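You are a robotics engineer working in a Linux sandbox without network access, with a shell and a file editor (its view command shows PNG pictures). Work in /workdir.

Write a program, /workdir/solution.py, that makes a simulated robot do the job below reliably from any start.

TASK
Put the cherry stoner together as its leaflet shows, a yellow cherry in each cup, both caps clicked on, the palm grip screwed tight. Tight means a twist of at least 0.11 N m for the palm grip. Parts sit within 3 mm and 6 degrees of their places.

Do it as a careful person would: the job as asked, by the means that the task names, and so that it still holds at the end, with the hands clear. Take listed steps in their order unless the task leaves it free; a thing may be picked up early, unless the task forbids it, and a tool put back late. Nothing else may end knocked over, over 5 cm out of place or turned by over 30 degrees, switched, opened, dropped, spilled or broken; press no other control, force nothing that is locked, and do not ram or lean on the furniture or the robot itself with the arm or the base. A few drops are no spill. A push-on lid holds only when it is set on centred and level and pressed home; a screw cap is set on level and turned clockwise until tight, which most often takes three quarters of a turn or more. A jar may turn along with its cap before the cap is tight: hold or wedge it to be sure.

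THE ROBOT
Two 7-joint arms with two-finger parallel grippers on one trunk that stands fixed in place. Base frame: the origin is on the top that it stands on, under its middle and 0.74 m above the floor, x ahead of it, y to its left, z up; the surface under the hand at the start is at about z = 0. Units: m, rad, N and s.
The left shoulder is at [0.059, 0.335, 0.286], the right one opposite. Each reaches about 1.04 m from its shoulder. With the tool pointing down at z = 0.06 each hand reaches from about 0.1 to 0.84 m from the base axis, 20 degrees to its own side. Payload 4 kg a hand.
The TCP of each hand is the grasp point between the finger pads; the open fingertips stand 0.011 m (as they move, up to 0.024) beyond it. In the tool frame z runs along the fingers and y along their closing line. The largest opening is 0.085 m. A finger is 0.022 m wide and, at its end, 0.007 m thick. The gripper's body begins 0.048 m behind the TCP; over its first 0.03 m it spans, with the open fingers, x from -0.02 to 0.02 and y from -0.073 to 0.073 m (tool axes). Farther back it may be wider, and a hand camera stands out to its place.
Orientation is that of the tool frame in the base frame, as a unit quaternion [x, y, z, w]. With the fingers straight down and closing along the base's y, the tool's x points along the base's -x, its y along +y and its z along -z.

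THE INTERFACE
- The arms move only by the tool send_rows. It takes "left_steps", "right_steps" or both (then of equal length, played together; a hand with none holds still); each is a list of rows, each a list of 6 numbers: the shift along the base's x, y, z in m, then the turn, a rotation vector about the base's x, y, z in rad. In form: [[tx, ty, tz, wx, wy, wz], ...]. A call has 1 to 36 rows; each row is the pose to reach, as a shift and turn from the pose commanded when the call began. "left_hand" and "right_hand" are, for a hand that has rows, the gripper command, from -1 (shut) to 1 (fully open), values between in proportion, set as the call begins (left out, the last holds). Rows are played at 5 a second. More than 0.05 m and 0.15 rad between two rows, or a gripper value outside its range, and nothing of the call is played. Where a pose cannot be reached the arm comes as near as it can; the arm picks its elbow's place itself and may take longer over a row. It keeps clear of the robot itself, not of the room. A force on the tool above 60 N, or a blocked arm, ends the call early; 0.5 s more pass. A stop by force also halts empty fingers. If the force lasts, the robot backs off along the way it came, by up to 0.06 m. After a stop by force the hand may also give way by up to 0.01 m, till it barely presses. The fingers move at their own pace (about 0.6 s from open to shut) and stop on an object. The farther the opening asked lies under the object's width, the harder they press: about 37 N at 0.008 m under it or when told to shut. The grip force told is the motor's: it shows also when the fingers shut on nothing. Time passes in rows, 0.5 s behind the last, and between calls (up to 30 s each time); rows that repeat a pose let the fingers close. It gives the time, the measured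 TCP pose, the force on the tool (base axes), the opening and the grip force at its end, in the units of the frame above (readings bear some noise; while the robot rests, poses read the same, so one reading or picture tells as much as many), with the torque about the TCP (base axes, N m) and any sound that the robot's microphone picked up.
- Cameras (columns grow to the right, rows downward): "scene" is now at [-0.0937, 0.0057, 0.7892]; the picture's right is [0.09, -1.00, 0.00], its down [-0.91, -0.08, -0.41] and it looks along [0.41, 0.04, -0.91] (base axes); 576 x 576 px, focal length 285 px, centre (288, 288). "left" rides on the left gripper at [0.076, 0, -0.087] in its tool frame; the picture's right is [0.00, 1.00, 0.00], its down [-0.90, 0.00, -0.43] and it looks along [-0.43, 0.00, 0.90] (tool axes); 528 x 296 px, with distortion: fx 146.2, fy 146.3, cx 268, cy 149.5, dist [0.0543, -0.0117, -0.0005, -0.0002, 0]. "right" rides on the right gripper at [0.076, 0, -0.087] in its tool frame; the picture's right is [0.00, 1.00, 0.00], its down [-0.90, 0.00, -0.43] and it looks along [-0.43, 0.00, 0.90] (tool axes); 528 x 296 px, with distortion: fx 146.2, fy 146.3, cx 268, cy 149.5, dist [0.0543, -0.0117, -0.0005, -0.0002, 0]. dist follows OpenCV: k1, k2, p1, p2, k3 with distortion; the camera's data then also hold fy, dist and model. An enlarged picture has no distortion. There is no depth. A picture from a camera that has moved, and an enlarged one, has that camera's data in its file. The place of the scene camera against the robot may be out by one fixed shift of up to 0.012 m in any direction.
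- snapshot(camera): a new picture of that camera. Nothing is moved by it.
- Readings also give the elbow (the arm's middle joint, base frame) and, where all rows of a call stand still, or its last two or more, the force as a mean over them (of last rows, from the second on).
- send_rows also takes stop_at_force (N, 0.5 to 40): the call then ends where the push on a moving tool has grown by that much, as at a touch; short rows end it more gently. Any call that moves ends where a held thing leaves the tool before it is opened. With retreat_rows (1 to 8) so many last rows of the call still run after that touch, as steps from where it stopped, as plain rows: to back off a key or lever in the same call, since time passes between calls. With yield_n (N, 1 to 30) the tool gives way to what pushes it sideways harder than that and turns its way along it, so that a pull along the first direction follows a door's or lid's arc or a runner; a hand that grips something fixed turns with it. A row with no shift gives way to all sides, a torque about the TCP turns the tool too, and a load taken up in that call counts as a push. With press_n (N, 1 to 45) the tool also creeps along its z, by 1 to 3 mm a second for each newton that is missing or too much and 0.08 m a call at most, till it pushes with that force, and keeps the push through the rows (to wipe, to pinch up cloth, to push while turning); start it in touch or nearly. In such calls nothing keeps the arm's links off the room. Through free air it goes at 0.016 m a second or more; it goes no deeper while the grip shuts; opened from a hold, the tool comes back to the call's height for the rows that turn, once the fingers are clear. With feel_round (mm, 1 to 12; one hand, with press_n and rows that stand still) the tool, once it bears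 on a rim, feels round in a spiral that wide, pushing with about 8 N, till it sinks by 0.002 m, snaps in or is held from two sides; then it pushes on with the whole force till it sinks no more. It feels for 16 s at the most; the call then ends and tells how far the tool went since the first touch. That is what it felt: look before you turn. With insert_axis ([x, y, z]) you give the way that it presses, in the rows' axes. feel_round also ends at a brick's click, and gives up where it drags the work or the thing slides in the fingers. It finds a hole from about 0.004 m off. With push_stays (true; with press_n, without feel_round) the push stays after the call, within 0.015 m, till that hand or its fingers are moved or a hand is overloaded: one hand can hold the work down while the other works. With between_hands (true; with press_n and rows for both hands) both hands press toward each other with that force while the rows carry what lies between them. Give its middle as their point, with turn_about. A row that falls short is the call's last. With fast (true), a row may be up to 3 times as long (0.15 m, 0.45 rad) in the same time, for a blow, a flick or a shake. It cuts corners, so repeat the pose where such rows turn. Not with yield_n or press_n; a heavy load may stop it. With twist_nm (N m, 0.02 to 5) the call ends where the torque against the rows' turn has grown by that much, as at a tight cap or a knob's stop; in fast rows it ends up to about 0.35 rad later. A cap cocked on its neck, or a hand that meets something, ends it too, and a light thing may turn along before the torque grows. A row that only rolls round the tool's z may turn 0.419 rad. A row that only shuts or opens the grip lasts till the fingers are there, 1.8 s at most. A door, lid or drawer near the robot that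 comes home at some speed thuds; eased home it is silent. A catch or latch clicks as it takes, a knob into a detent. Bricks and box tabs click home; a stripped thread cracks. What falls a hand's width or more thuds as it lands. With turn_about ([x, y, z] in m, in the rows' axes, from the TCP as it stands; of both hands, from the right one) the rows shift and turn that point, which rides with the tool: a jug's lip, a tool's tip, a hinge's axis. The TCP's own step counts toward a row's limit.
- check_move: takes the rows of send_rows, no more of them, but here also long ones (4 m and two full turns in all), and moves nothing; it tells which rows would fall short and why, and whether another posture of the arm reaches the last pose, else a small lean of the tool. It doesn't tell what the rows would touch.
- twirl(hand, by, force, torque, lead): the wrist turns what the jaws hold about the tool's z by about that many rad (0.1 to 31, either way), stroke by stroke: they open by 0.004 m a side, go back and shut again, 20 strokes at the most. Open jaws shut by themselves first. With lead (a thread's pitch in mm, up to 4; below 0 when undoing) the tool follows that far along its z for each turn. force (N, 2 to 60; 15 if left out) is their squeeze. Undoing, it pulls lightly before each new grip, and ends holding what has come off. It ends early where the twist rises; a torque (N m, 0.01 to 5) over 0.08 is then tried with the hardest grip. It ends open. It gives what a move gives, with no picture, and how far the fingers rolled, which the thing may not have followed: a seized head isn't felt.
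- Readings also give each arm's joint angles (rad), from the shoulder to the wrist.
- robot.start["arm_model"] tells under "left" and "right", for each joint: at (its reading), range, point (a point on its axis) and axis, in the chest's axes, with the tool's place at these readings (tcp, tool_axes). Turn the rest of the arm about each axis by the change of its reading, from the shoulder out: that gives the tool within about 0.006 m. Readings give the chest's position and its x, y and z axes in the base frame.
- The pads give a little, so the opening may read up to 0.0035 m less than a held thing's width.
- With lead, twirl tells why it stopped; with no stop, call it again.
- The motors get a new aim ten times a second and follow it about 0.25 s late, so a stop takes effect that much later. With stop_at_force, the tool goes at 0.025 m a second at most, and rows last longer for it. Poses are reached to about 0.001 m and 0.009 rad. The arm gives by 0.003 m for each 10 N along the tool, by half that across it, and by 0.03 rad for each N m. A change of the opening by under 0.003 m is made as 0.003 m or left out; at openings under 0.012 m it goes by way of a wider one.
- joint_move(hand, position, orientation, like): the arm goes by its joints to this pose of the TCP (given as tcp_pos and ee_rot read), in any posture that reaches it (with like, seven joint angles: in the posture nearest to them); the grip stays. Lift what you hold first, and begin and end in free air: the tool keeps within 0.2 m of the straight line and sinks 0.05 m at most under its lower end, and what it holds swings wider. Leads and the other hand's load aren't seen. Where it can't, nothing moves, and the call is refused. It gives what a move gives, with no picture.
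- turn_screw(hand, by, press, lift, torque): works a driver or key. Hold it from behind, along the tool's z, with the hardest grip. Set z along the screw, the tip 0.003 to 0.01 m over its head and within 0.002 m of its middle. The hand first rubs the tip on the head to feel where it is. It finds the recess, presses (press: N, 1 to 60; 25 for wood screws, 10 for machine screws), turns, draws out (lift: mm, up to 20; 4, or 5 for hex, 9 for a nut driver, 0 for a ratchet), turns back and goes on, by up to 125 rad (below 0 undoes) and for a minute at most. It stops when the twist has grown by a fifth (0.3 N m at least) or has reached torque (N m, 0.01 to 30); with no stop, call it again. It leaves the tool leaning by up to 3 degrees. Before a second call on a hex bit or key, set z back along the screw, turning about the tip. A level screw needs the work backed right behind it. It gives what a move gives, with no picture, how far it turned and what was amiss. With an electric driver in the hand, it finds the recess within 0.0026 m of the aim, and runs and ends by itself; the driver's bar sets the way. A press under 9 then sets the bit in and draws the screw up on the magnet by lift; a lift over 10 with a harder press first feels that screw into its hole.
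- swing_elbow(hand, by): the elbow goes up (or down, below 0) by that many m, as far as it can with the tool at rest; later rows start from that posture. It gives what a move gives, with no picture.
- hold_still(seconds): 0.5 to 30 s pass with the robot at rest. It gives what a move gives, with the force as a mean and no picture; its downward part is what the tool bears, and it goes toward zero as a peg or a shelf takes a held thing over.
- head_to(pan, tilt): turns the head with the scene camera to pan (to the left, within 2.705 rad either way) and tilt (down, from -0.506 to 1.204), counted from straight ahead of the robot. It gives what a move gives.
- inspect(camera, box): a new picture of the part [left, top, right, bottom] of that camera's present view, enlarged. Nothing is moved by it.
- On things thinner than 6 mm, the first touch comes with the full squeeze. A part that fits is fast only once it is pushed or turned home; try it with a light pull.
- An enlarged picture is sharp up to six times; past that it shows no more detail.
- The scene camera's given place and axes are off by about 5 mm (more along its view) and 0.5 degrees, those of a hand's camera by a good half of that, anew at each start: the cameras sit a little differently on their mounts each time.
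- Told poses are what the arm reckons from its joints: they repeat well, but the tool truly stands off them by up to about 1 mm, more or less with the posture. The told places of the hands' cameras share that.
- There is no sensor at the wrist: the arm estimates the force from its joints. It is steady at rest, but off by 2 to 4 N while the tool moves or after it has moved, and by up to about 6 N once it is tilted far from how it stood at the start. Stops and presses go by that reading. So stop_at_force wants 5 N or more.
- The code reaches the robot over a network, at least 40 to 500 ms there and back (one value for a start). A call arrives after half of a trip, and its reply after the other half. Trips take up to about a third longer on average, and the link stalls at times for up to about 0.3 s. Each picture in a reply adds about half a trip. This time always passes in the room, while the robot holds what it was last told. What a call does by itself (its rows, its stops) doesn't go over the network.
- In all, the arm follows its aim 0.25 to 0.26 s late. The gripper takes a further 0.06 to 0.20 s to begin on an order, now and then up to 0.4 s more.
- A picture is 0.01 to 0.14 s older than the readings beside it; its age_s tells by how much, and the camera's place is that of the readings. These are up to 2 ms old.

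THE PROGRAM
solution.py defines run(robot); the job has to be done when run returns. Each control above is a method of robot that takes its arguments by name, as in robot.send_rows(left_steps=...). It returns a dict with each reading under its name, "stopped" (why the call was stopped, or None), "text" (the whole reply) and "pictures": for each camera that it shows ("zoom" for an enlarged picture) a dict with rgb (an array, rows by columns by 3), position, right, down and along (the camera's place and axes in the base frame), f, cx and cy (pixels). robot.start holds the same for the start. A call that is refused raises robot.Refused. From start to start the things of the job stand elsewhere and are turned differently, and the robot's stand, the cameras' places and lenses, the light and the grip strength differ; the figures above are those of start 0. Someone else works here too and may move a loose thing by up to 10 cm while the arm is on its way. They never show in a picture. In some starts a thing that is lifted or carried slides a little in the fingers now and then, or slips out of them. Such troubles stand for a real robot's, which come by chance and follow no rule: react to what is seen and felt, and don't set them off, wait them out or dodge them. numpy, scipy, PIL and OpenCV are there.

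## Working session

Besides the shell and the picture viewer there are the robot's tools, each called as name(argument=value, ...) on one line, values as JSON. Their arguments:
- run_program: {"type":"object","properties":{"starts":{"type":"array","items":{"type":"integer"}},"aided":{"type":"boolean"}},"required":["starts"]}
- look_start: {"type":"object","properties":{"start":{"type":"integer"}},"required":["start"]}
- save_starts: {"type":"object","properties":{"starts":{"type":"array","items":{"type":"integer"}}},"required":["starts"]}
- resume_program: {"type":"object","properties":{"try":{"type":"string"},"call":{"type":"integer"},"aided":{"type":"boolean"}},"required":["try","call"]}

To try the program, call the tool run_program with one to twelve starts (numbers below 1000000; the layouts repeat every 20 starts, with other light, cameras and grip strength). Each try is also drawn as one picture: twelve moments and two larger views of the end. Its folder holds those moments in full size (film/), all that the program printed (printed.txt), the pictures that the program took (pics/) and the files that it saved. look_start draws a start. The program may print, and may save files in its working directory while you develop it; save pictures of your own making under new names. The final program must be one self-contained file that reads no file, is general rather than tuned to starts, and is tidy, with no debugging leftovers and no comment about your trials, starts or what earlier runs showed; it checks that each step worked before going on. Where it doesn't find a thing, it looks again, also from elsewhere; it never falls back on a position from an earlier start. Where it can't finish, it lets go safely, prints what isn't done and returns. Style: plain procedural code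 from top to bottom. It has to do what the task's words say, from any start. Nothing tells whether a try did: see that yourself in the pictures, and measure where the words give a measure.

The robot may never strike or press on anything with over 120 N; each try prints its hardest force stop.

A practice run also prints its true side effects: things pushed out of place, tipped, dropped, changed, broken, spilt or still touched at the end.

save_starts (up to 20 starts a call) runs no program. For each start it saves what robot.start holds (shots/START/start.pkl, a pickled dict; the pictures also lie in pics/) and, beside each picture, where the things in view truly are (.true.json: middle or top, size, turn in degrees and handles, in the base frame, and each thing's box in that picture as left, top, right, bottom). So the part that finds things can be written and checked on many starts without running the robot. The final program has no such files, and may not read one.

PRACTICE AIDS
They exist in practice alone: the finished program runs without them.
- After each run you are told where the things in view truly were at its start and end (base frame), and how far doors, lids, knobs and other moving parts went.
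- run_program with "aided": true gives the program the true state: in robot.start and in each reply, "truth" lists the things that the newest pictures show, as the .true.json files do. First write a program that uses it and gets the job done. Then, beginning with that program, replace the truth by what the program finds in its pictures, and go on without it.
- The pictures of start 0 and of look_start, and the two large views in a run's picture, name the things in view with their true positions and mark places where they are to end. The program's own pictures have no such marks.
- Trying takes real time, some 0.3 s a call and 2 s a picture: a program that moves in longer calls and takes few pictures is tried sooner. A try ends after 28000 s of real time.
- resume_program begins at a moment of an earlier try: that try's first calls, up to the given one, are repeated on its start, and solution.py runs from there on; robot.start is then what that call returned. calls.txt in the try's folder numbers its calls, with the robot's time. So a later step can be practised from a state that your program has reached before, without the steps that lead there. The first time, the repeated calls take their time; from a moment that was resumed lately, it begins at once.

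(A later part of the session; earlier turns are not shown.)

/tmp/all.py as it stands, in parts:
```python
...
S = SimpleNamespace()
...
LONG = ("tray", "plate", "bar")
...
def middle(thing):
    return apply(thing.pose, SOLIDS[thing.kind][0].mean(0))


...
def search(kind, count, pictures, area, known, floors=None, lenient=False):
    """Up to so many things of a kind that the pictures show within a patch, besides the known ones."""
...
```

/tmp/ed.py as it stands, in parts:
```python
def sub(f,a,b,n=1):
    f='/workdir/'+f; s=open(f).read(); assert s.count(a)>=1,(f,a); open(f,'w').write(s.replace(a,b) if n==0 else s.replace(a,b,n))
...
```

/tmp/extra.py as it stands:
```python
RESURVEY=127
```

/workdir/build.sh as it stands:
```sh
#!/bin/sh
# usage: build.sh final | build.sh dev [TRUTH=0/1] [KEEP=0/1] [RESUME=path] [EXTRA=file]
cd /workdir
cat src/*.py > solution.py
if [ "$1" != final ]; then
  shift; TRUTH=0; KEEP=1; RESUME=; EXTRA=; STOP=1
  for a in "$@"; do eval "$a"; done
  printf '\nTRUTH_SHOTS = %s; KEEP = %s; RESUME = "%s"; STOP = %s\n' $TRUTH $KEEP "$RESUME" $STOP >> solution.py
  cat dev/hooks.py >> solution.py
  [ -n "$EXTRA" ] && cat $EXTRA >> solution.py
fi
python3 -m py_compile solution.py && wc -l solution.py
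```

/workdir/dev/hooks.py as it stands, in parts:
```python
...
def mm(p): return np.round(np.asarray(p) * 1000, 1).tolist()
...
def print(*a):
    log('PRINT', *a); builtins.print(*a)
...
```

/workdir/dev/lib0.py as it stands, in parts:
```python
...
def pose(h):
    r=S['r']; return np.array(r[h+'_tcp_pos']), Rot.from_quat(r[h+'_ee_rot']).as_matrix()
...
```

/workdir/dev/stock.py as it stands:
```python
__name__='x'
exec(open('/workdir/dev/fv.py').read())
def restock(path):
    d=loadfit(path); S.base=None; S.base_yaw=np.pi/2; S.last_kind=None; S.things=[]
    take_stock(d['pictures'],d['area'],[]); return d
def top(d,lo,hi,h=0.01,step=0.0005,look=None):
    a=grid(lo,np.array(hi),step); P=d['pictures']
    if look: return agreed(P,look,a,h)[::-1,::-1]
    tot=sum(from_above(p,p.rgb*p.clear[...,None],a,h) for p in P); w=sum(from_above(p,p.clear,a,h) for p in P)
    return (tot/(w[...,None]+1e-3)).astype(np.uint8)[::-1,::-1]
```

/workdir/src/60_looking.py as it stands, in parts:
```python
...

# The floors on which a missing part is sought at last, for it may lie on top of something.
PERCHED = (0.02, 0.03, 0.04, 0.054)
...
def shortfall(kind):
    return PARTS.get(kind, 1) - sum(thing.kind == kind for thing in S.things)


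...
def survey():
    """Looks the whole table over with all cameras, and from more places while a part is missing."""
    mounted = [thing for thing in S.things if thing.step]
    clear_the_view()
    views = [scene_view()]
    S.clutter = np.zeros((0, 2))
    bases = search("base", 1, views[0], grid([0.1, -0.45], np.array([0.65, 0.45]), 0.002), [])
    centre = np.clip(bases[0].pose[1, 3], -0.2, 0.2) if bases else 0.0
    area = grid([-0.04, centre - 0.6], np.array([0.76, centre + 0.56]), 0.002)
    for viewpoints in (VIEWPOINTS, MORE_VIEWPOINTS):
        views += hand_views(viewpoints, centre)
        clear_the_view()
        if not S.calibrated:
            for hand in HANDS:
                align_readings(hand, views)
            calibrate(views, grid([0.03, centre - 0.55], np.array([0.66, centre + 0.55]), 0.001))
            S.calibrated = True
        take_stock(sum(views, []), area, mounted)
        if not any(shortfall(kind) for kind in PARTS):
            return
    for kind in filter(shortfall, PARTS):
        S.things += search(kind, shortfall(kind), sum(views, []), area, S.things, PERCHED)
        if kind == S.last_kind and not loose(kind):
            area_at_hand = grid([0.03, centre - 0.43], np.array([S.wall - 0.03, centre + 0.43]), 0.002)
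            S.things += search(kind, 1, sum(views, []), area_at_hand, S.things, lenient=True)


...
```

View /tmp/a.png

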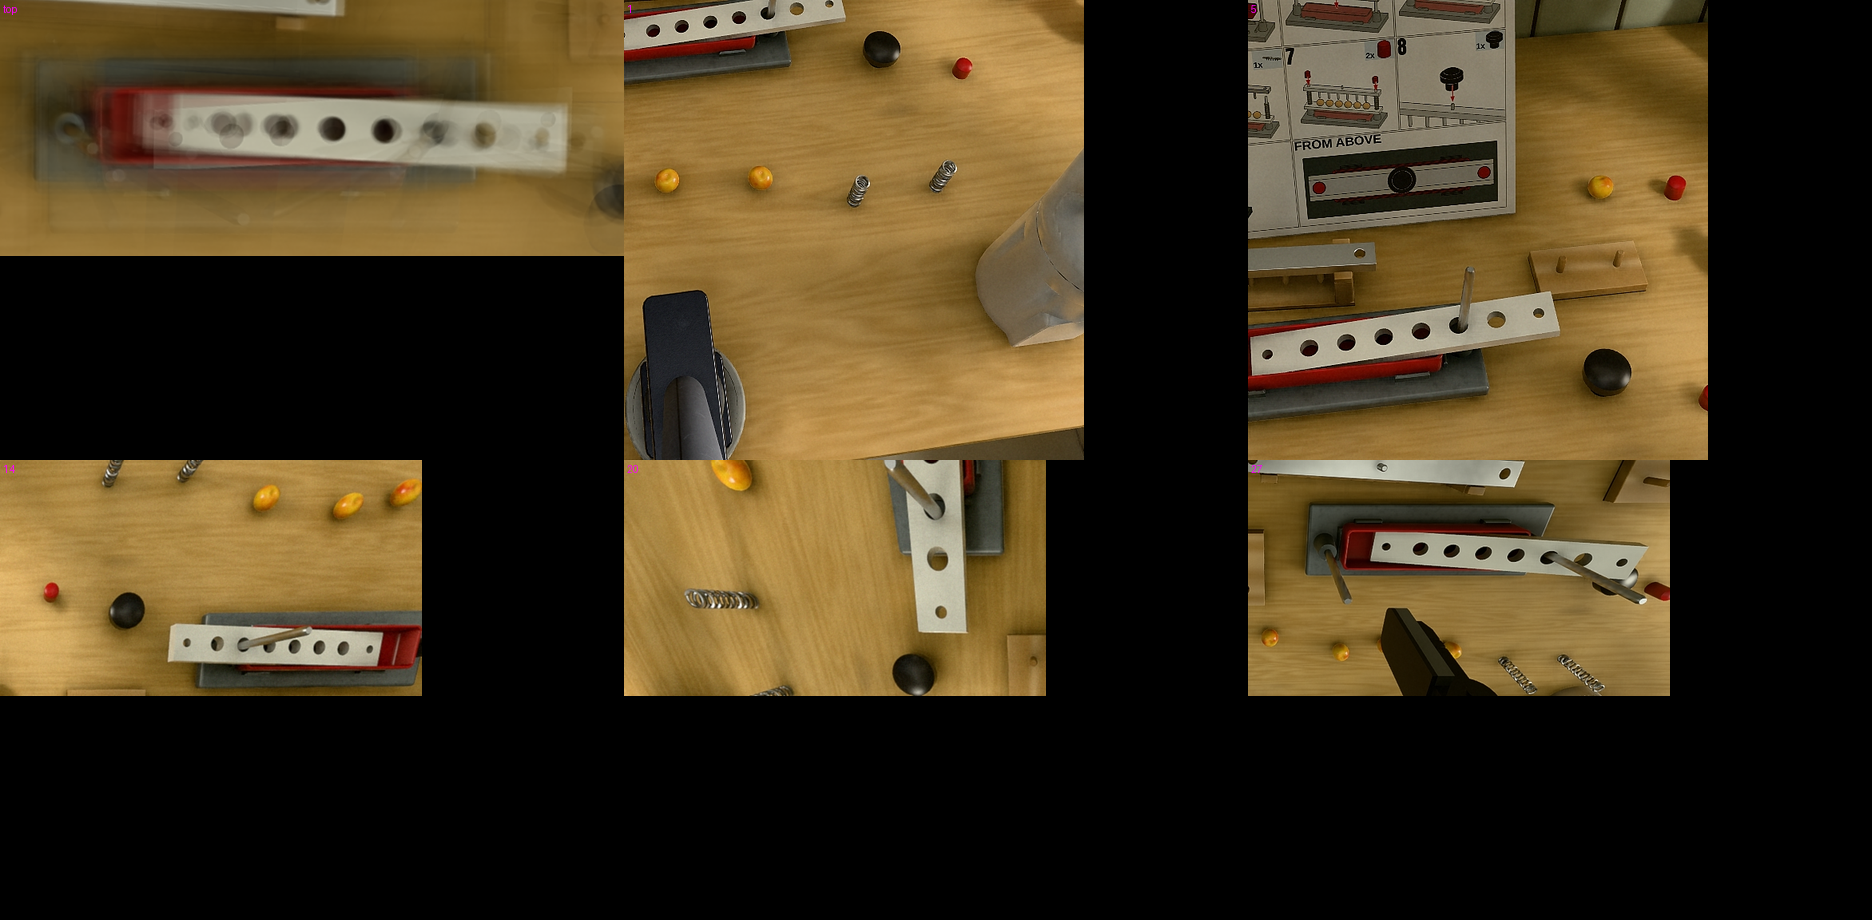

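```bash
cd /workdir && cat > /tmp/t1.py <<'E'
import sys
__name__='x'
exec(open('/workdir/dev/stock.py').read())
f=sorted(glob.glob('runs/046*/stock*.pkl'))[-1]
d=restock(f); P=d['pictures']
S.things=[t for t in S.things if t.kind!='tray']
for fl in (PERCHED,):
    for t in search('plate',1,P,d['area'],S.things,fl): print(mm(middle(t)),np.degrees(Rotation.from_matrix(t.pose[:3,:3]).as_euler('xyz')).round(1),t.merit,t.match)
E
python3 /tmp/t1.py; python3 - <<'E'
exec(open('/tmp/ed.py').read())
sub('src/60_looking.py','''        S.things += search(kind, shortfall(kind), sum(views, []), area, S.things, PERCHED)
''','''        solid = [thing for thing in S.things if thing.kind != "tray" or kind not in LONG]
        S.things += search(kind, shortfall(kind), sum(views, []), area, solid, PERCHED)
''')
sub('src/60_looking.py','''for it may lie on top of something.''','''for it may lie on top of something or dip into the tray.''')
E
./build.sh dev TRUTH=0 STOP=4 RESUME=/workdir/runs/044_start41005/state0094.pkl EXTRA=/tmp/extra.py
```

```text
[358.5, -85.0, 43.4] [-1.5  7.1 88.7] 1.5883494439448724 0.9612222137774836
2011 solution.py
```

resume_program(try="runs/043_start41005", call=128, aided=true)

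```text
start 41005: the program ran to its end; ended at 947 s after 370 calls; force stops 0; side effects: none; picture: runs/047_start41005/film.png
truly, at the start (base frame, m): stone tray middle [0.496, 0.321, 0.012], turned 3.0 degrees; cup plate middle [0.261, -0.017, 0.005], turned -92.0 degrees; yellow cherry middle [0.398, 0.251, 0.012], turned 95.0 degrees; yellow cherry middle [0.2, -0.004, 0.012], turned -74.0 degrees; yellow cherry middle [0.188, 0.059, 0.012], turned 18.0 degrees; yellow cherry middle [0.259, -0.065, 0.019], turned -73.0 degrees; yellow cherry middle [0.191, -0.098, 0.012], turned 60.0 degrees; yellow cherry middle [0.214, 0.159, 0.012], turned -13.0 degrees; return spring middle [0.161, -0.189, 0.028], turned 155.0 degrees; return spring middle [0.165, -0.276, 0.028], turned 138.0 degrees; punch bar middle [0.448, 0.058, 0.037], turned -93.0 degrees; post cap middle [0.512, -0.379, 0.01], turned 101.0 degrees; post cap middle [0.287, -0.342, 0.01], turned 50.0 degrees; palm grip middle [0.313, -0.254, 0.017], turned -118.0 degrees; cherry stoner leaflet middle [0.6, -0.008, 0.133], turned -90.0 degrees; orange basil pot middle [0.388, -0.445, 0.046], turned -90.0 degrees
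truly, at the end (base frame, m): stone tray middle [0.358, -0.02, 0.029], turned -90.0 degrees; cup plate middle [0.357, -0.02, 0.049], turned -90.0 degrees; yellow cherry middle [0.357, -0.068, 0.063], turned -158.0 degrees; yellow cherry middle [0.357, -0.036, 0.063], turned 58.0 degrees; yellow cherry middle [0.357, -0.004, 0.063], turned -87.0 degrees; yellow cherry middle [0.357, -0.1, 0.063], turned 93.0 degrees; yellow cherry middle [0.357, 0.028, 0.063], turned 165.0 degrees; yellow cherry middle [0.358, 0.06, 0.063], turned -117.0 degrees; return spring middle [0.357, -0.136, 0.082], turned -25.0 degrees; return spring middle [0.357, 0.097, 0.082], turned 93.0 degrees; punch bar middle [0.357, -0.02, 0.107], turned -90.0 degrees; post cap middle [0.358, -0.136, 0.133], turned -168.0 degrees; post cap middle [0.358, 0.096, 0.133], turned 155.0 degrees; palm grip middle [0.357, -0.02, 0.139], turned 63.0 degrees; blue chive pot middle [0.438, -0.535, 0.057], turned -90.0 degrees; yellow thyme pot middle [0.298, -0.53, 0.044], turned -90.0 degrees
```

```bash
cd /workdir && grep -n "WORK plate" -A32 runs/047*/log.txt | cut -c1-170 | head -40
```

```text
37:[213 291] WORK plate [0.0, 0.0, 44.0]
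38-[214 326]    rows right 20 hand=0.32 -> [357.7, -24.1, 185.8] gap 56.4 F [0.1, -0.8, 0.7]  
39-[216 326]   confirm base match 0.91 moved [-0.7, 1.3, 0.0] turned [-0.0, -0.0, 0.0] (2 pics to #74)
40-[216 326]  plan plate right cost 0.58 (0, 12, 0) gap 56.0 from [358.7, -85.7, 38.4] to [358.3, -23.9, 70.0]
41-[217 328]    rows right 6 hand=0.32 -> [356.0, -92.1, 134.7] gap 56.4 F [-1.0, 0.3, 1.3]  
42-[219 328]   confirm plate match 0.92 moved [-0.7, 0.9, -0.5] turned [-0.0, 0.0, 0.1] (2 pics to #76)
43-[220 332]    rows right 3 stop=8.0 -> [357.2, -84.9, 64.3] gap 56.4 F [0.3, 0.7, 3.1]  
44-[222 332]   confirm plate match 0.86 moved [-0.1, 0.2, -0.5] turned [-0.0, 0.0, 0.1] (2 pics to #78)
45-[223 332]   ENDS plate True ['right 0/0', 'right 0/0', 'scene 33/34']
46-[224 335]    rows right 1 hand=-1.0 -> [357.3, -84.9, 64.8] gap 38.1 F [0.5, 0.5, 3.1]  
47-[225 339]    rows right 2 stop=15 -> [356.7, -88.9, 134.5] gap 38.1 F [-1.6, 1.5, -0.8]  
48-[226 341]    rows right 7  -> [357.9, -22.2, 189.8] gap 38.1 F [-0.3, -0.4, 0.8]  
49-[227 342]    rows right 1 stop=8.0 -> [357.8, -22.4, 186.2] gap 38.1 F [1.0, -1.2, 0.5]  
50-[230 342]   load  plate match 0.65 moved [-0.5, 0.0, -0.7] turned [0.0, 0.0, 0.0] (3 pics to #82) 
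51-[231 342]   confirm base match 0.93 moved [-0.3, 0.4, -0.0] turned [0.0, -0.0, 0.1] (1 pics to #83)
52-[232 344]    rows right 2 stop=8.0 -> [357.8, -21.9, 170.9] gap 38.1 F [0.2, 0.7, 0.3]  
53-[235 344]   load  plate match 0.86 moved [-0.0, 0.0, -0.8] turned [0.0, 0.0, -0.0] (3 pics to #86) 
54-[235 344]   feel to [357.6, -22.2, 151.7]
55-[236 348]    rows right 13 stop=6.0 -> [358.1, -22.0, 151.9] gap 38.1 F [0.6, 0.9, 0.1]  
56-[239 348]   load  plate match 0.79 moved [-0.3, 0.1, -0.8] turned [0.5, -0.0, 0.0] (3 pics to #89) 
57-[240 353]    rows right 2 stop=8 -> [357.6, -22.2, 70.3] gap 38.1 F [-2.2, -0.4, -0.7]  
58-[241 354]    rows right 1 hand=0.11 -> [357.6, -22.6, 69.2] gap 47.5 F [-0.1, -0.5, 1.1]  
59-[242 358]    rows right 2 stop=8.0 -> [357.0, -37.1, 139.0] gap 47.5 F [1.8, -0.5, 0.1]  
60-[245 358]   in_place True plate match 0.91 moved [-0.6, 1.6, 0.2] turned [0.0, 0.0, -0.0] (3 pics to #92)
61-[245 358] WORK cherry [-80.0, 0.0, 51.0]
62-[245 358]  plan cherry right cost 0.11 (0, 0, 0) gap 42.0 from [520.0, -305.0, 0.0] to [358.3, -100.1, 80.5]
63-[246 365]    rows right 27 hand=-0.01 -> [520.0, -304.9, 160.4] gap 42.4 F [-0.4, 0.7, 2.8] sw -0.35 
64-[247 368]    rows right 2 stop=8.0 -> [520.4, -304.9, 99.2] gap 42.4 F [-1.2, -1.6, 2.0] sw -0.36 
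65-[248 368]   confirm cherry match 0.82 moved [-0.4, -1.0, -0.0] turned [-0.0, -0.0, -0.0] (1 pics to #93)
66-[249 372]    rows right 3 stop=8.0 -> [519.6, -305.9, 29.0] gap 42.4 F [-0.8, -0.6, 1.2] sw -0.34 
67-[250 372]   confirm cherry match 0.78 moved [-0.2, 0.2, -0.1] turned [-0.0, -0.0, -0.0] (1 pics to #94)
68-[251 373]    rows right 1 hand=-0.55 -> [519.7, -305.9, 29.2] gap 22.4 F [-0.8, -0.8, 1.3] sw -0.35 
69-[252 373]   grip cherry match 0.49 moved [0.0, -0.2, -0.0] turned [-0.0, -0.0, 0.0] (1 pics to #95)
```

```bash
cd /workdir && ./build.sh final && awk 'length>120' solution.py | wc -l && md5sum solution.py && cp -r src /tmp/src_048
```

```text
1876 solution.py
0
3120c200c5b96b022bcf10c6d6198363  solution.py
```

run_program(starts=[52010,52011,52012,52013,52014,52015,52016,52017,52018,52019,52005,52004], aided=false)

```text
start 52010: the program ran to its end; ended at 970 s after 473 calls; force stops 0; side effects: none; picture: runs/048_start52010/film.png
truly, at the start (base frame, m): stone tray middle [0.442, 0.516, 0.012], turned -93.0 degrees; cup plate middle [0.262, 0.124, 0.005], turned -88.0 degrees; yellow cherry middle [0.31, 0.569, 0.012], turned -149.0 degrees; yellow cherry middle [0.144, 0.218, 0.012], turned 138.0 degrees; yellow cherry middle [0.504, 0.392, 0.012], turned 56.0 degrees; yellow cherry middle [0.253, 0.141, 0.022], turned 52.0 degrees; return spring middle [0.281, -0.161, 0.028], turned -31.0 degrees; return spring middle [0.18, 0.011, 0.028], turned 55.0 degrees; punch bar middle [0.485, 0.141, 0.037], turned -101.0 degrees; post cap middle [0.515, -0.054, 0.01], turned 56.0 degrees; post cap middle [0.549, -0.111, 0.01], turned 127.0 degrees; palm grip middle [0.258, -0.103, 0.017], turned 39.0 degrees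; spring holder middle [0.428, -0.07, 0.016], turned -90.0 degrees; stoner base middle [0.358, 0.18, 0.068], turned -90.0 degrees; punch bar holder middle [0.485, 0.141, 0.023], turned -101.0 degrees; orange basil pot middle [0.388, -0.245, 0.046], turned -90.0 degrees
truly, at the end (base frame, m): stone tray middle [0.358, 0.181, 0.029], turned -90.0 degrees; cup plate middle [0.357, 0.18, 0.049], turned -90.0 degrees; yellow cherry middle [0.357, 0.26, 0.063], turned 24.0 degrees; yellow cherry middle [0.357, 0.164, 0.063], turned 133.0 degrees; yellow cherry middle [0.357, 0.196, 0.063], turned -117.0 degrees; yellow cherry middle [0.357, 0.1, 0.063], turned 116.0 degrees; yellow cherry middle [0.357, 0.132, 0.063], turned -22.0 degrees; yellow cherry middle [0.357, 0.228, 0.063], turned -141.0 degrees; return spring middle [0.357, 0.296, 0.082], turned -91.0 degrees; return spring middle [0.357, 0.064, 0.082], turned -65.0 degrees; punch bar middle [0.358, 0.18, 0.107], turned -90.0 degrees; post cap middle [0.358, 0.296, 0.133], turned 44.0 degrees; post cap middle [0.358, 0.064, 0.133], turned -145.0 degrees; palm grip middle [0.358, 0.18, 0.139], turned -140.0 degrees; planter tank middle [0.433, -0.56, 0.034], turned -90.0 degrees; herb planter leaflet middle [0.647, -0.56, 0.133], turned -90.0 degrees
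Setback: the cap is not where it was.

start 52011: the program ran to its end; ended at 718 s after 373 calls; force stops 0; side effects: none; picture: runs/048_start52011/film.png
truly, at the start (base frame, m): stone tray middle [0.613, 0.3, 0.012], turned -156.0 degrees; cup plate middle [0.269, -0.069, 0.005], turned -86.0 degrees; yellow cherry middle [0.278, 0.12, 0.012], turned 158.0 degrees; yellow cherry middle [0.122, 0.111, 0.012], turned -10.0 degrees; yellow cherry middle [0.239, 0.237, 0.012], turned -62.0 degrees; yellow cherry middle [0.148, 0.284, 0.012], turned 74.0 degrees; yellow cherry middle [0.445, 0.244, 0.012], turned -143.0 degrees; yellow cherry middle [0.143, 0.048, 0.012], turned 86.0 degrees; return spring middle [0.202, -0.069, 0.028], turned 48.0 degrees; return spring middle [0.256, -0.144, 0.038], turned -72.0 degrees; punch bar middle [0.485, -0.014, 0.037], turned -92.0 degrees; post cap middle [0.277, -0.242, 0.01], turned 159.0 degrees; post cap middle [0.156, -0.279, 0.01], turned -118.0 degrees; palm grip middle [0.282, -0.296, 0.017], turned -157.0 degrees; cherry stoner leaflet middle [0.625, -0.052, 0.133], turned -90.0 degrees; spring holder middle [0.428, -0.27, 0.016], turned -90.0 degrees
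truly, at the end (base frame, m): stone tray middle [0.358, -0.019, 0.029], turned 90.0 degrees; cup plate middle [0.358, -0.02, 0.049], turned -90.0 degrees; yellow cherry middle [0.358, -0.004, 0.063], turned -80.0 degrees; yellow cherry middle [0.358, -0.036, 0.063], turned -129.0 degrees; yellow cherry middle [0.358, 0.028, 0.063], turned -166.0 degrees; yellow cherry middle [0.358, 0.06, 0.063], turned -153.0 degrees; yellow cherry middle [0.358, -0.1, 0.063], turned -55.0 degrees; yellow cherry middle [0.358, -0.068, 0.063], turned 177.0 degrees; return spring middle [0.358, 0.096, 0.082], turned -133.0 degrees; return spring middle [0.358, -0.135, 0.082], turned -116.0 degrees; punch bar middle [0.358, -0.019, 0.107], turned -90.0 degrees; post cap middle [0.358, -0.136, 0.133], turned -81.0 degrees; post cap middle [0.358, 0.096, 0.133], turned -159.0 degrees; palm grip middle [0.358, -0.019, 0.139], turned -170.0 degrees; blue chive pot middle [0.438, -0.535, 0.057], turned -90.0 degrees; yellow thyme pot middle [0.298, -0.53, 0.044], turned -90.0 degrees

start 52012: the program ran to its end; ended at 754 s after 378 calls; force stops 0; side effects: none; picture: runs/048_start52012/film.png
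truly, at the start (base frame, m): stone tray middle [0.456, 0.28, 0.012], turned -87.0 degrees; cup plate middle [0.271, -0.026, 0.005], turned -87.0 degrees; yellow cherry middle [0.196, 0.262, 0.012], turned 92.0 degrees; yellow cherry middle [0.193, 0.02, 0.012], turned -143.0 degrees; yellow cherry middle [0.531, 0.271, 0.012], turned 82.0 degrees; yellow cherry middle [0.264, -0.045, 0.022], turned -94.0 degrees; yellow cherry middle [0.386, 0.352, 0.012], turned -73.0 degrees; yellow cherry middle [0.215, 0.211, 0.012], turned -81.0 degrees; return spring middle [0.249, -0.184, 0.028], turned -12.0 degrees; return spring middle [0.326, -0.354, 0.028], turned 98.0 degrees; punch bar middle [0.467, -0.008, 0.037], turned -85.0 degrees; post cap middle [0.257, -0.282, 0.01], turned 22.0 degrees; post cap middle [0.404, -0.182, 0.01], turned 24.0 degrees; palm grip middle [0.126, -0.077, 0.017], turned 135.0 degrees; spring holder middle [0.428, -0.27, 0.016], turned -90.0 degrees; punch bar holder middle [0.467, -0.008, 0.023], turned -85.0 degrees
truly, at the end (base frame, m): stone tray middle [0.358, -0.02, 0.029], turned -90.0 degrees; cup plate middle [0.357, -0.021, 0.049], turned -90.0 degrees; yellow cherry middle [0.357, 0.059, 0.063], turned -43.0 degrees; yellow cherry middle [0.357, -0.037, 0.063], turned 67.0 degrees; yellow cherry middle [0.358, -0.101, 0.063], turned 142.0 degrees; yellow cherry middle [0.358, -0.069, 0.063], turned -107.0 degrees; yellow cherry middle [0.357, -0.005, 0.063], turned -57.0 degrees; yellow cherry middle [0.357, 0.027, 0.063], turned 28.0 degrees; return spring middle [0.359, -0.136, 0.082], turned 167.0 degrees; return spring middle [0.357, 0.096, 0.082], turned -51.0 degrees; punch bar middle [0.358, -0.02, 0.107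], turned -90.0 degrees; post cap middle [0.358, 0.096, 0.133], turned -159.0 degrees; post cap middle [0.358, -0.136, 0.133], turned 101.0 degrees; palm grip middle [0.358, -0.02, 0.139], turned -45.0 degrees; blue chive pot middle [0.438, -0.535, 0.057], turned -90.0 degrees; orange basil pot middle [0.388, -0.445, 0.046], turned -90.0 degrees

start 52013: the program ran to its end; ended at 887 s after 415 calls; force stops 0; side effects: none; picture: runs/048_start52013/film.png
truly, at the start (base frame, m): stone tray middle [0.398, 0.317, 0.012], turned -89.0 degrees; cup plate middle [0.197, 0.043, 0.005], turned -89.0 degrees; yellow cherry middle [0.082, 0.077, 0.012], turned -154.0 degrees; yellow cherry middle [0.442, 0.169, 0.012], turned -70.0 degrees; yellow cherry middle [0.12, 0.223, 0.012], turned 38.0 degrees; yellow cherry middle [0.332, 0.316, 0.012], turned -73.0 degrees; yellow cherry middle [0.474, 0.285, 0.012], turned -171.0 degrees; yellow cherry middle [0.135, 0.104, 0.012], turned -98.0 degrees; return spring middle [0.276, -0.238, 0.028], turned -151.0 degrees; return spring middle [0.184, -0.117, 0.028], turned 76.0 degrees; punch bar middle [0.401, 0.003, 0.037], turned -90.0 degrees; post cap middle [0.348, 0.196, 0.01], turned 180.0 degrees; post cap middle [0.232, -0.313, 0.01], turned 148.0 degrees; palm grip middle [0.097, -0.204, 0.017], turned 155.0 degrees; cherry stoner leaflet middle [0.578, -0.006, 0.133], turned -89.0 degrees; punch bar holder middle [0.401, 0.003, 0.023], turned -90.0 degrees
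truly, at the end (base frame, m): stone tray middle [0.307, 0.029, 0.029], turned -91.0 degrees; cup plate middle [0.307, 0.029, 0.049], turned -91.0 degrees; yellow cherry middle [0.307, 0.013, 0.063], turned -106.0 degrees; yellow cherry middle [0.307, -0.019, 0.063], turned 7.0 degrees; yellow cherry middle [0.308, 0.077, 0.063], turned -139.0 degrees; yellow cherry middle [0.308, 0.109, 0.063], turned -160.0 degrees; yellow cherry middle [0.306, -0.051, 0.063], turned -79.0 degrees; yellow cherry middle [0.308, 0.045, 0.063], turned 140.0 degrees; return spring middle [0.309, 0.145, 0.082], turned 28.0 degrees; return spring middle [0.306, -0.087, 0.082], turned -100.0 degrees; punch bar middle [0.308, 0.029, 0.107], turned -90.0 degrees; post cap middle [0.309, 0.146, 0.133], turned 118.0 degrees; post cap middle [0.306, -0.086, 0.133], turned 132.0 degrees; palm grip middle [0.308, 0.03, 0.139], turned 111.0 degrees; blue chive pot middle [0.388, -0.485, 0.057], turned -90.0 degrees; herb planter leaflet middle [0.597, -0.71, 0.133], turned -90.0 degrees

start 52014: the program ran to its end; ended at 743 s after 376 calls; force stops 0; side effects: none; picture: runs/048_start52014/film.png
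truly, at the start (base frame, m): stone tray middle [0.508, 0.287, 0.012], turned -35.0 degrees; cup plate middle [0.251, -0.058, 0.005], turned -87.0 degrees; yellow cherry middle [0.141, 0.026, 0.012], turned -63.0 degrees; yellow cherry middle [0.447, 0.163, 0.012], turned -138.0 degrees; yellow cherry middle [0.284, -0.021, 0.012], turned -94.0 degrees; yellow cherry middle [0.224, 0.202, 0.012], turned 137.0 degrees; yellow cherry middle [0.236, 0.349, 0.012], turned 49.0 degrees; yellow cherry middle [0.35, 0.389, 0.012], turned 176.0 degrees; return spring middle [0.265, -0.157, 0.038], turned 15.0 degrees; return spring middle [0.18, -0.186, 0.028], turned 112.0 degrees; punch bar middle [0.473, -0.02, 0.037], turned -90.0 degrees; post cap middle [0.523, -0.047, 0.01], turned -177.0 degrees; post cap middle [0.426, -0.074, 0.01], turned 97.0 degrees; palm grip middle [0.233, -0.269, 0.017], turned 179.0 degrees; cherry stoner leaflet middle [0.647, -0.02, 0.133], turned -90.0 degrees; punch bar holder middle [0.473, -0.02, 0.023], turned -90.0 degrees
truly, at the end (base frame, m): stone tray middle [0.358, -0.02, 0.029], turned -90.0 degrees; cup plate middle [0.358, -0.02, 0.049], turned -90.0 degrees; yellow cherry middle [0.358, -0.036, 0.063], turned 131.0 degrees; yellow cherry middle [0.358, -0.1, 0.063], turned -122.0 degrees; yellow cherry middle [0.358, -0.068, 0.063], turned 146.0 degrees; yellow cherry middle [0.358, -0.004, 0.063], turned 2.0 degrees; yellow cherry middle [0.358, 0.06, 0.063], turned 33.0 degrees; yellow cherry middle [0.358, 0.028, 0.063], turned -125.0 degrees; return spring middle [0.358, -0.137, 0.082], turned -165.0 degrees; return spring middle [0.358, 0.096, 0.082], turned -69.0 degrees; punch bar middle [0.358, -0.019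, 0.107], turned -90.0 degrees; post cap middle [0.358, -0.136, 0.133], turned 4.0 degrees; post cap middle [0.358, 0.096, 0.133], turned -39.0 degrees; palm grip middle [0.358, -0.019, 0.139], turned 0.0 degrees; blue chive pot middle [0.438, -0.535, 0.057], turned -90.0 degrees; yellow thyme pot middle [0.298, -0.53, 0.044], turned -90.0 degrees

start 52015: the program ran to its end; ended at 706 s after 371 calls; force stops 0; side effects: none; picture: runs/048_start52015/film.png
truly, at the start (base frame, m): stone tray middle [0.435, 0.322, 0.012], turned 90.0 degrees; cup plate middle [0.214, -0.065, 0.005], turned -88.0 degrees; yellow cherry middle [0.206, -0.075, 0.022], turned 72.0 degrees; yellow cherry middle [0.177, 0.167, 0.012], turned 39.0 degrees; yellow cherry middle [0.355, 0.362, 0.012], turned -45.0 degrees; yellow cherry middle [0.124, 0.117, 0.012], turned -80.0 degrees; yellow cherry middle [0.103, 0.059, 0.012], turned -57.0 degrees; yellow cherry middle [0.194, 0.104, 0.012], turned -131.0 degrees; return spring middle [0.143, -0.16, 0.028], turned 134.0 degrees; return spring middle [0.423, -0.166, 0.04], turned -81.0 degrees; punch bar middle [0.442, 0.047, 0.037], turned -95.0 degrees; post cap middle [0.272, -0.145, 0.01], turned 44.0 degrees; post cap middle [0.453, -0.113, 0.01], turned -106.0 degrees; palm grip middle [0.131, -0.07, 0.017], turned -3.0 degrees; cherry stoner leaflet middle [0.601, 0.019, 0.133], turned -90.0 degrees; spring holder middle [0.433, -0.211, 0.016], turned -64.0 degrees
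truly, at the end (base frame, m): stone tray middle [0.308, 0.03, 0.029], turned 90.0 degrees; cup plate middle [0.308, 0.03, 0.049], turned -90.0 degrees; yellow cherry middle [0.308, -0.05, 0.063], turned -62.0 degrees; yellow cherry middle [0.308, 0.078, 0.063], turned -78.0 degrees; yellow cherry middle [0.307, 0.11, 0.063], turned 18.0 degrees; yellow cherry middle [0.308, 0.046, 0.063], turned 145.0 degrees; yellow cherry middle [0.308, -0.018, 0.063], turned 20.0 degrees; yellow cherry middle [0.308, 0.014, 0.063], turned 108.0 degrees; return spring middle [0.308, 0.146, 0.082], turned 104.0 degrees; return spring middle [0.307, -0.086, 0.082], turned 99.0 degrees; punch bar middle [0.308, 0.029, 0.107], turned -90.0 degrees; post cap middle [0.308, 0.146, 0.133], turned 179.0 degrees; post cap middle [0.308, -0.086, 0.133], turned -46.0 degrees; palm grip middle [0.308, 0.029, 0.139], turned -16.0 degrees; blue chive pot middle [0.388, -0.485, 0.057], turned -90.0 degrees; herb planter leaflet middle [0.597, -0.71, 0.133], turned -90.0 degrees

start 52016: the program ran to its end; ended at 790 s after 405 calls; force stops 0; side effects: none; picture: runs/048_start52016/film.png
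truly, at the start (base frame, m): stone tray middle [0.461, 0.258, 0.012], turned -86.0 degrees; cup plate middle [0.224, -0.081, 0.005], turned -113.0 degrees; yellow cherry middle [0.141, 0.201, 0.012], turned -83.0 degrees; yellow cherry middle [0.311, 0.354, 0.012], turned 103.0 degrees; yellow cherry middle [0.505, 0.125, 0.012], turned -161.0 degrees; yellow cherry middle [0.225, 0.129, 0.012], turned -92.0 degrees; yellow cherry middle [0.218, 0.226, 0.012], turned 160.0 degrees; yellow cherry middle [0.552, 0.242, 0.012], turned 43.0 degrees; return spring middle [0.489, -0.325, 0.028], turned 169.0 degrees; return spring middle [0.386, -0.238, 0.028], turned -170.0 degrees; punch bar middle [0.165, -0.047, 0.017], turned 90.0 degrees; post cap middle [0.308, -0.249, 0.01], turned -99.0 degrees; post cap middle [0.432, -0.356, 0.01], turned -81.0 degrees; palm grip middle [0.177, -0.343, 0.017], turned -16.0 degrees; cherry holder middle [0.318, 0.24, 0.007], turned -90.0 degrees; punch bar holder middle [0.473, -0.02, 0.023], turned -90.0 degrees
truly, at the end (base frame, m): stone tray middle [0.358, -0.02, 0.029], turned -90.0 degrees; cup plate middle [0.357, -0.02, 0.049], turned -90.0 degrees; yellow cherry middle [0.357, -0.004, 0.063], turned 157.0 degrees; yellow cherry middle [0.357, 0.06, 0.063], turned 162.0 degrees; yellow cherry middle [0.357, -0.068, 0.063], turned -88.0 degrees; yellow cherry middle [0.357, -0.036, 0.063], turned 115.0 degrees; yellow cherry middle [0.357, 0.028, 0.062], turned 39.0 degrees; yellow cherry middle [0.357, -0.1, 0.063], turned -140.0 degrees; return spring middle [0.357, -0.136, 0.082], turned -102.0 degrees; return spring middle [0.358, 0.096, 0.082], turned 10.0 degrees; punch bar middle [0.357, -0.02, 0.107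], turned 90.0 degrees; post cap middle [0.358, 0.096, 0.133], turned 78.0 degrees; post cap middle [0.358, -0.136, 0.133], turned -157.0 degrees; palm grip middle [0.357, -0.02, 0.139], turned -44.0 degrees; blue chive pot middle [0.438, -0.535, 0.057], turned -90.0 degrees; yellow thyme pot middle [0.298, -0.53, 0.044], turned -90.0 degrees

start 52017: the program ran to its end; ended at 783 s after 371 calls; force stops 0; side effects: none; picture: runs/048_start52017/film.png
truly, at the start (base frame, m): stone tray middle [0.493, 0.276, 0.012], turned -86.0 degrees; cup plate middle [0.261, -0.096, 0.005], turned -90.0 degrees; yellow cherry middle [0.406, 0.218, 0.012], turned -9.0 degrees; yellow cherry middle [0.375, 0.344, 0.012], turned -162.0 degrees; yellow cherry middle [0.275, -0.101, 0.022], turned 104.0 degrees; yellow cherry middle [0.189, 0.353, 0.012], turned -47.0 degrees; yellow cherry middle [0.222, 0.155, 0.012], turned 174.0 degrees; yellow cherry middle [0.195, -0.054, 0.012], turned 137.0 degrees; return spring middle [0.518, -0.16, 0.028], turned 35.0 degrees; return spring middle [0.201, -0.294, 0.028], turned -116.0 degrees; punch bar middle [0.458, 0.015, 0.037], turned -81.0 degrees; post cap middle [0.267, -0.382, 0.01], turned 45.0 degrees; post cap middle [0.475, -0.145, 0.01], turned -180.0 degrees; palm grip middle [0.196, -0.139, 0.017], turned -30.0 degrees; cherry stoner leaflet middle [0.646, -0.048, 0.133], turned -91.0 degrees; spring holder middle [0.428, -0.27, 0.016], turned -90.0 degrees
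truly, at the end (base frame, m): stone tray middle [0.358, -0.02, 0.029], turned -90.0 degrees; cup plate middle [0.357, -0.02, 0.049], turned -90.0 degrees; yellow cherry middle [0.357, -0.068, 0.063], turned -54.0 degrees; yellow cherry middle [0.357, 0.028, 0.063], turned -147.0 degrees; yellow cherry middle [0.357, -0.1, 0.063], turned -156.0 degrees; yellow cherry middle [0.357, 0.06, 0.063], turned 74.0 degrees; yellow cherry middle [0.357, -0.004, 0.063], turned 26.0 degrees; yellow cherry middle [0.357, -0.036, 0.063], turned 48.0 degrees; return spring middle [0.358, -0.137, 0.082], turned -114.0 degrees; return spring middle [0.358, 0.096, 0.082], turned -72.0 degrees; punch bar middle [0.358, -0.021, 0.107], turned -90.0 degrees; post cap middle [0.358, -0.136, 0.133], turned 30.0 degrees; post cap middle [0.358, 0.096, 0.133], turned 91.0 degrees; palm grip middle [0.358, -0.021, 0.139], turned -43.0 degrees; blue chive pot middle [0.438, -0.535, 0.057], turned -90.0 degrees; yellow thyme pot middle [0.298, -0.53, 0.044], turned -90.0 degrees

start 52018: the program ran to its end; ended at 964 s after 410 calls; force stops 0; side effects: none; picture: runs/048_start52018/film.png
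truly, at the start (base frame, m): stone tray middle [0.348, 0.245, 0.012], turned -90.0 degrees; cup plate middle [0.171, -0.102, 0.005], turned -92.0 degrees; yellow cherry middle [0.457, 0.232, 0.012], turned -103.0 degrees; yellow cherry middle [0.273, 0.138, 0.012], turned 3.0 degrees; yellow cherry middle [0.172, -0.011, 0.022], turned 38.0 degrees; yellow cherry middle [0.136, 0.108, 0.012], turned 147.0 degrees; yellow cherry middle [0.418, 0.151, 0.012], turned 179.0 degrees; yellow cherry middle [0.53, 0.266, 0.012], turned 83.0 degrees; return spring middle [0.18, -0.091, 0.038], turned -177.0 degrees; return spring middle [0.329, -0.14, 0.028], turned -70.0 degrees; punch bar middle [0.095, -0.114, 0.012], turned 87.0 degrees; post cap middle [0.394, -0.17, 0.01], turned 27.0 degrees; post cap middle [0.346, -0.181, 0.01], turned -30.0 degrees; palm grip middle [0.411, -0.396, 0.017], turned -129.0 degrees; cherry stoner leaflet middle [0.547, -0.02, 0.133], turned -90.0 degrees; punch bar holder middle [0.373, -0.02, 0.023], turned -90.0 degrees
truly, at the end (base frame, m): stone tray middle [0.258, -0.02, 0.029], turned -90.0 degrees; cup plate middle [0.258, -0.019, 0.049], turned -90.0 degrees; yellow cherry middle [0.258, -0.067, 0.063], turned -73.0 degrees; yellow cherry middle [0.257, 0.061, 0.063], turned 1.0 degrees; yellow cherry middle [0.258, -0.003, 0.063], turned 174.0 degrees; yellow cherry middle [0.257, 0.029, 0.063], turned 41.0 degrees; yellow cherry middle [0.258, -0.099, 0.063], turned -76.0 degrees; yellow cherry middle [0.258, -0.035, 0.063], turned -37.0 degrees; return spring middle [0.257, -0.136, 0.082], turned 167.0 degrees; return spring middle [0.258, 0.097, 0.082], turned -70.0 degrees; punch bar middle [0.257, -0.02, 0.107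], turned 90.0 degrees; post cap middle [0.258, -0.136, 0.133], turned -62.0 degrees; post cap middle [0.258, 0.096, 0.133], turned -74.0 degrees; palm grip middle [0.257, -0.02, 0.139], turned -37.0 degrees; blue chive pot middle [0.338, -0.535, 0.057], turned -90.0 degrees; herb planter leaflet middle [0.547, -0.76, 0.133], turned -90.0 degrees

start 52019: the program ran to its end; ended at 912 s after 471 calls; force stops 0; side effects: none; picture: runs/048_start52019/film.png
truly, at the start (base frame, m): stone tray middle [0.454, 0.341, 0.012], turned -89.0 degrees; cup plate middle [0.226, 0.013, 0.005], turned -106.0 degrees; yellow cherry middle [0.216, 0.354, 0.012], turned -28.0 degrees; yellow cherry middle [0.218, 0.235, 0.012], turned -3.0 degrees; yellow cherry middle [0.318, 0.452, 0.012], turned -56.0 degrees; yellow cherry middle [0.264, 0.222, 0.012], turned 86.0 degrees; yellow cherry middle [0.609, 0.329, 0.012], turned 138.0 degrees; yellow cherry middle [0.515, 0.258, 0.012], turned 150.0 degrees; return spring middle [0.333, -0.25, 0.028], turned 135.0 degrees; return spring middle [0.521, -0.132, 0.028], turned -133.0 degrees; punch bar middle [0.246, 0.04, 0.022], turned -72.0 degrees; post cap middle [0.567, -0.271, 0.01], turned -41.0 degrees; post cap middle [0.493, -0.243, 0.01], turned 109.0 degrees; palm grip middle [0.127, -0.075, 0.017], turned -99.0 degrees; spring holder middle [0.428, -0.17, 0.016], turned -90.0 degrees; cherry stoner leaflet middle [0.648, 0.058, 0.133], turned -91.0 degrees
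truly, at the end (base frame, m): stone tray middle [0.357, 0.08, 0.029], turned -90.0 degrees; cup plate middle [0.357, 0.08, 0.049], turned -90.0 degrees; yellow cherry middle [0.357, 0.16, 0.063], turned -138.0 degrees; yellow cherry middle [0.357, 0.096, 0.063], turned -124.0 degrees; yellow cherry middle [0.357, 0.128, 0.063], turned -10.0 degrees; yellow cherry middle [0.357, 0.064, 0.063], turned -50.0 degrees; yellow cherry middle [0.357, 0.032, 0.063], turned -56.0 degrees; yellow cherry middle [0.357, 0.0, 0.063], turned -118.0 degrees; return spring middle [0.358, 0.196, 0.082], turned 150.0 degrees; return spring middle [0.358, -0.037, 0.082], turned 77.0 degrees; punch bar middle [0.358, 0.081, 0.107], turned 90.0 degrees; post cap middle [0.358, 0.196, 0.133], turned -46.0 degrees; post cap middle [0.358, -0.036, 0.133], turned -159.0 degrees; palm grip middle [0.358, 0.081, 0.139], turned 80.0 degrees; planter tank middle [0.433, -0.66, 0.034], turned -90.0 degrees; herb planter leaflet middle [0.647, -0.66, 0.133], turned -90.0 degrees
Setback: the cap is not where it was.

start 52005: the program ran to its end; ended at 915 s after 376 calls; force stops 0; side effects: none; picture: runs/048_start52005/film.png
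truly, at the start (base frame, m): stone tray middle [0.496, 0.321, 0.012], turned 3.0 degrees; cup plate middle [0.261, -0.017, 0.005], turned -92.0 degrees; yellow cherry middle [0.398, 0.251, 0.012], turned 95.0 degrees; yellow cherry middle [0.2, -0.004, 0.012], turned -74.0 degrees; yellow cherry middle [0.188, 0.059, 0.012], turned 18.0 degrees; yellow cherry middle [0.259, -0.065, 0.019], turned -73.0 degrees; yellow cherry middle [0.191, -0.098, 0.012], turned 60.0 degrees; yellow cherry middle [0.214, 0.159, 0.012], turned -13.0 degrees; return spring middle [0.161, -0.189, 0.028], turned 155.0 degrees; return spring middle [0.165, -0.276, 0.028], turned 138.0 degrees; punch bar middle [0.448, 0.058, 0.037], turned -93.0 degrees; post cap middle [0.512, -0.379, 0.01], turned 101.0 degrees; post cap middle [0.287, -0.342, 0.01], turned 50.0 degrees; palm grip middle [0.313, -0.254, 0.017], turned -118.0 degrees; cherry stoner leaflet middle [0.6, -0.008, 0.133], turned -90.0 degrees; punch bar holder middle [0.448, 0.058, 0.023], turned -93.0 degrees
truly, at the end (base frame, m): stone tray middle [0.357, -0.02, 0.029], turned -90.0 degrees; cup plate middle [0.357, -0.02, 0.049], turned -90.0 degrees; yellow cherry middle [0.358, -0.068, 0.063], turned 25.0 degrees; yellow cherry middle [0.358, -0.036, 0.063], turned 31.0 degrees; yellow cherry middle [0.357, -0.004, 0.063], turned -102.0 degrees; yellow cherry middle [0.358, -0.1, 0.063], turned 139.0 degrees; yellow cherry middle [0.357, 0.028, 0.063], turned -32.0 degrees; yellow cherry middle [0.357, 0.06, 0.063], turned -134.0 degrees; return spring middle [0.357, -0.136, 0.082], turned 127.0 degrees; return spring middle [0.358, 0.096, 0.082], turned 92.0 degrees; punch bar middle [0.357, -0.02, 0.107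], turned -90.0 degrees; post cap middle [0.358, -0.136, 0.133], turned -167.0 degrees; post cap middle [0.358, 0.096, 0.133], turned 156.0 degrees; palm grip middle [0.357, -0.02, 0.139], turned 63.0 degrees; blue chive pot middle [0.438, -0.535, 0.057], turned -90.0 degrees; orange basil pot middle [0.388, -0.445, 0.046], turned -90.0 degrees

start 52004: the program ran to its end; ended at 908 s after 439 calls; force stops 0; side effects: none; picture: runs/048_start52004/film.png
truly, at the start (base frame, m): stone tray middle [0.448, 0.245, 0.012], turned -90.0 degrees; cup plate middle [0.242, -0.026, 0.005], turned -90.0 degrees; yellow cherry middle [0.594, 0.227, 0.012], turned -143.0 degrees; yellow cherry middle [0.346, 0.383, 0.012], turned -139.0 degrees; yellow cherry middle [0.158, 0.126, 0.012], turned -48.0 degrees; yellow cherry middle [0.506, 0.139, 0.012], turned 41.0 degrees; yellow cherry middle [0.154, 0.357, 0.012], turned -159.0 degrees; yellow cherry middle [0.389, 0.313, 0.012], turned -50.0 degrees; return spring middle [0.495, -0.166, 0.028], turned 120.0 degrees; return spring middle [0.284, -0.308, 0.028], turned -42.0 degrees; punch bar middle [0.132, 0.083, 0.012], turned 104.0 degrees; post cap middle [0.186, -0.182, 0.01], turned -114.0 degrees; post cap middle [0.177, -0.118, 0.01], turned -174.0 degrees; palm grip middle [0.583, -0.362, 0.017], turned 114.0 degrees; stoner base middle [0.358, -0.02, 0.068], turned -90.0 degrees; punch bar holder middle [0.473, -0.02, 0.023], turned -90.0 degrees
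truly, at the end (base frame, m): stone tray middle [0.358, -0.02, 0.029], turned -89.0 degrees; cup plate middle [0.357, -0.02, 0.049], turned -90.0 degrees; yellow cherry middle [0.358, -0.068, 0.063], turned 50.0 degrees; yellow cherry middle [0.357, -0.004, 0.063], turned -78.0 degrees; yellow cherry middle [0.357, 0.06, 0.063], turned -143.0 degrees; yellow cherry middle [0.358, -0.1, 0.063], turned 117.0 degrees; yellow cherry middle [0.357, 0.028, 0.063], turned 109.0 degrees; yellow cherry middle [0.358, -0.036, 0.063], turned 37.0 degrees; return spring middle [0.358, -0.135, 0.082], turned -166.0 degrees; return spring middle [0.357, 0.097, 0.082], turned -56.0 degrees; punch bar middle [0.357, -0.021, 0.107], turned 90.0 degrees; post cap middle [0.357, 0.096, 0.133], turned -128.0 degrees; post cap middle [0.358, -0.136, 0.133], turned 7.0 degrees; palm grip middle [0.357, -0.021, 0.139], turned -155.0 degrees; blue chive pot middle [0.438, -0.535, 0.057], turned -90.0 degrees; yellow thyme pot middle [0.298, -0.53, 0.044], turned -90.0 degrees
Setback: the tray is not where it was.
```

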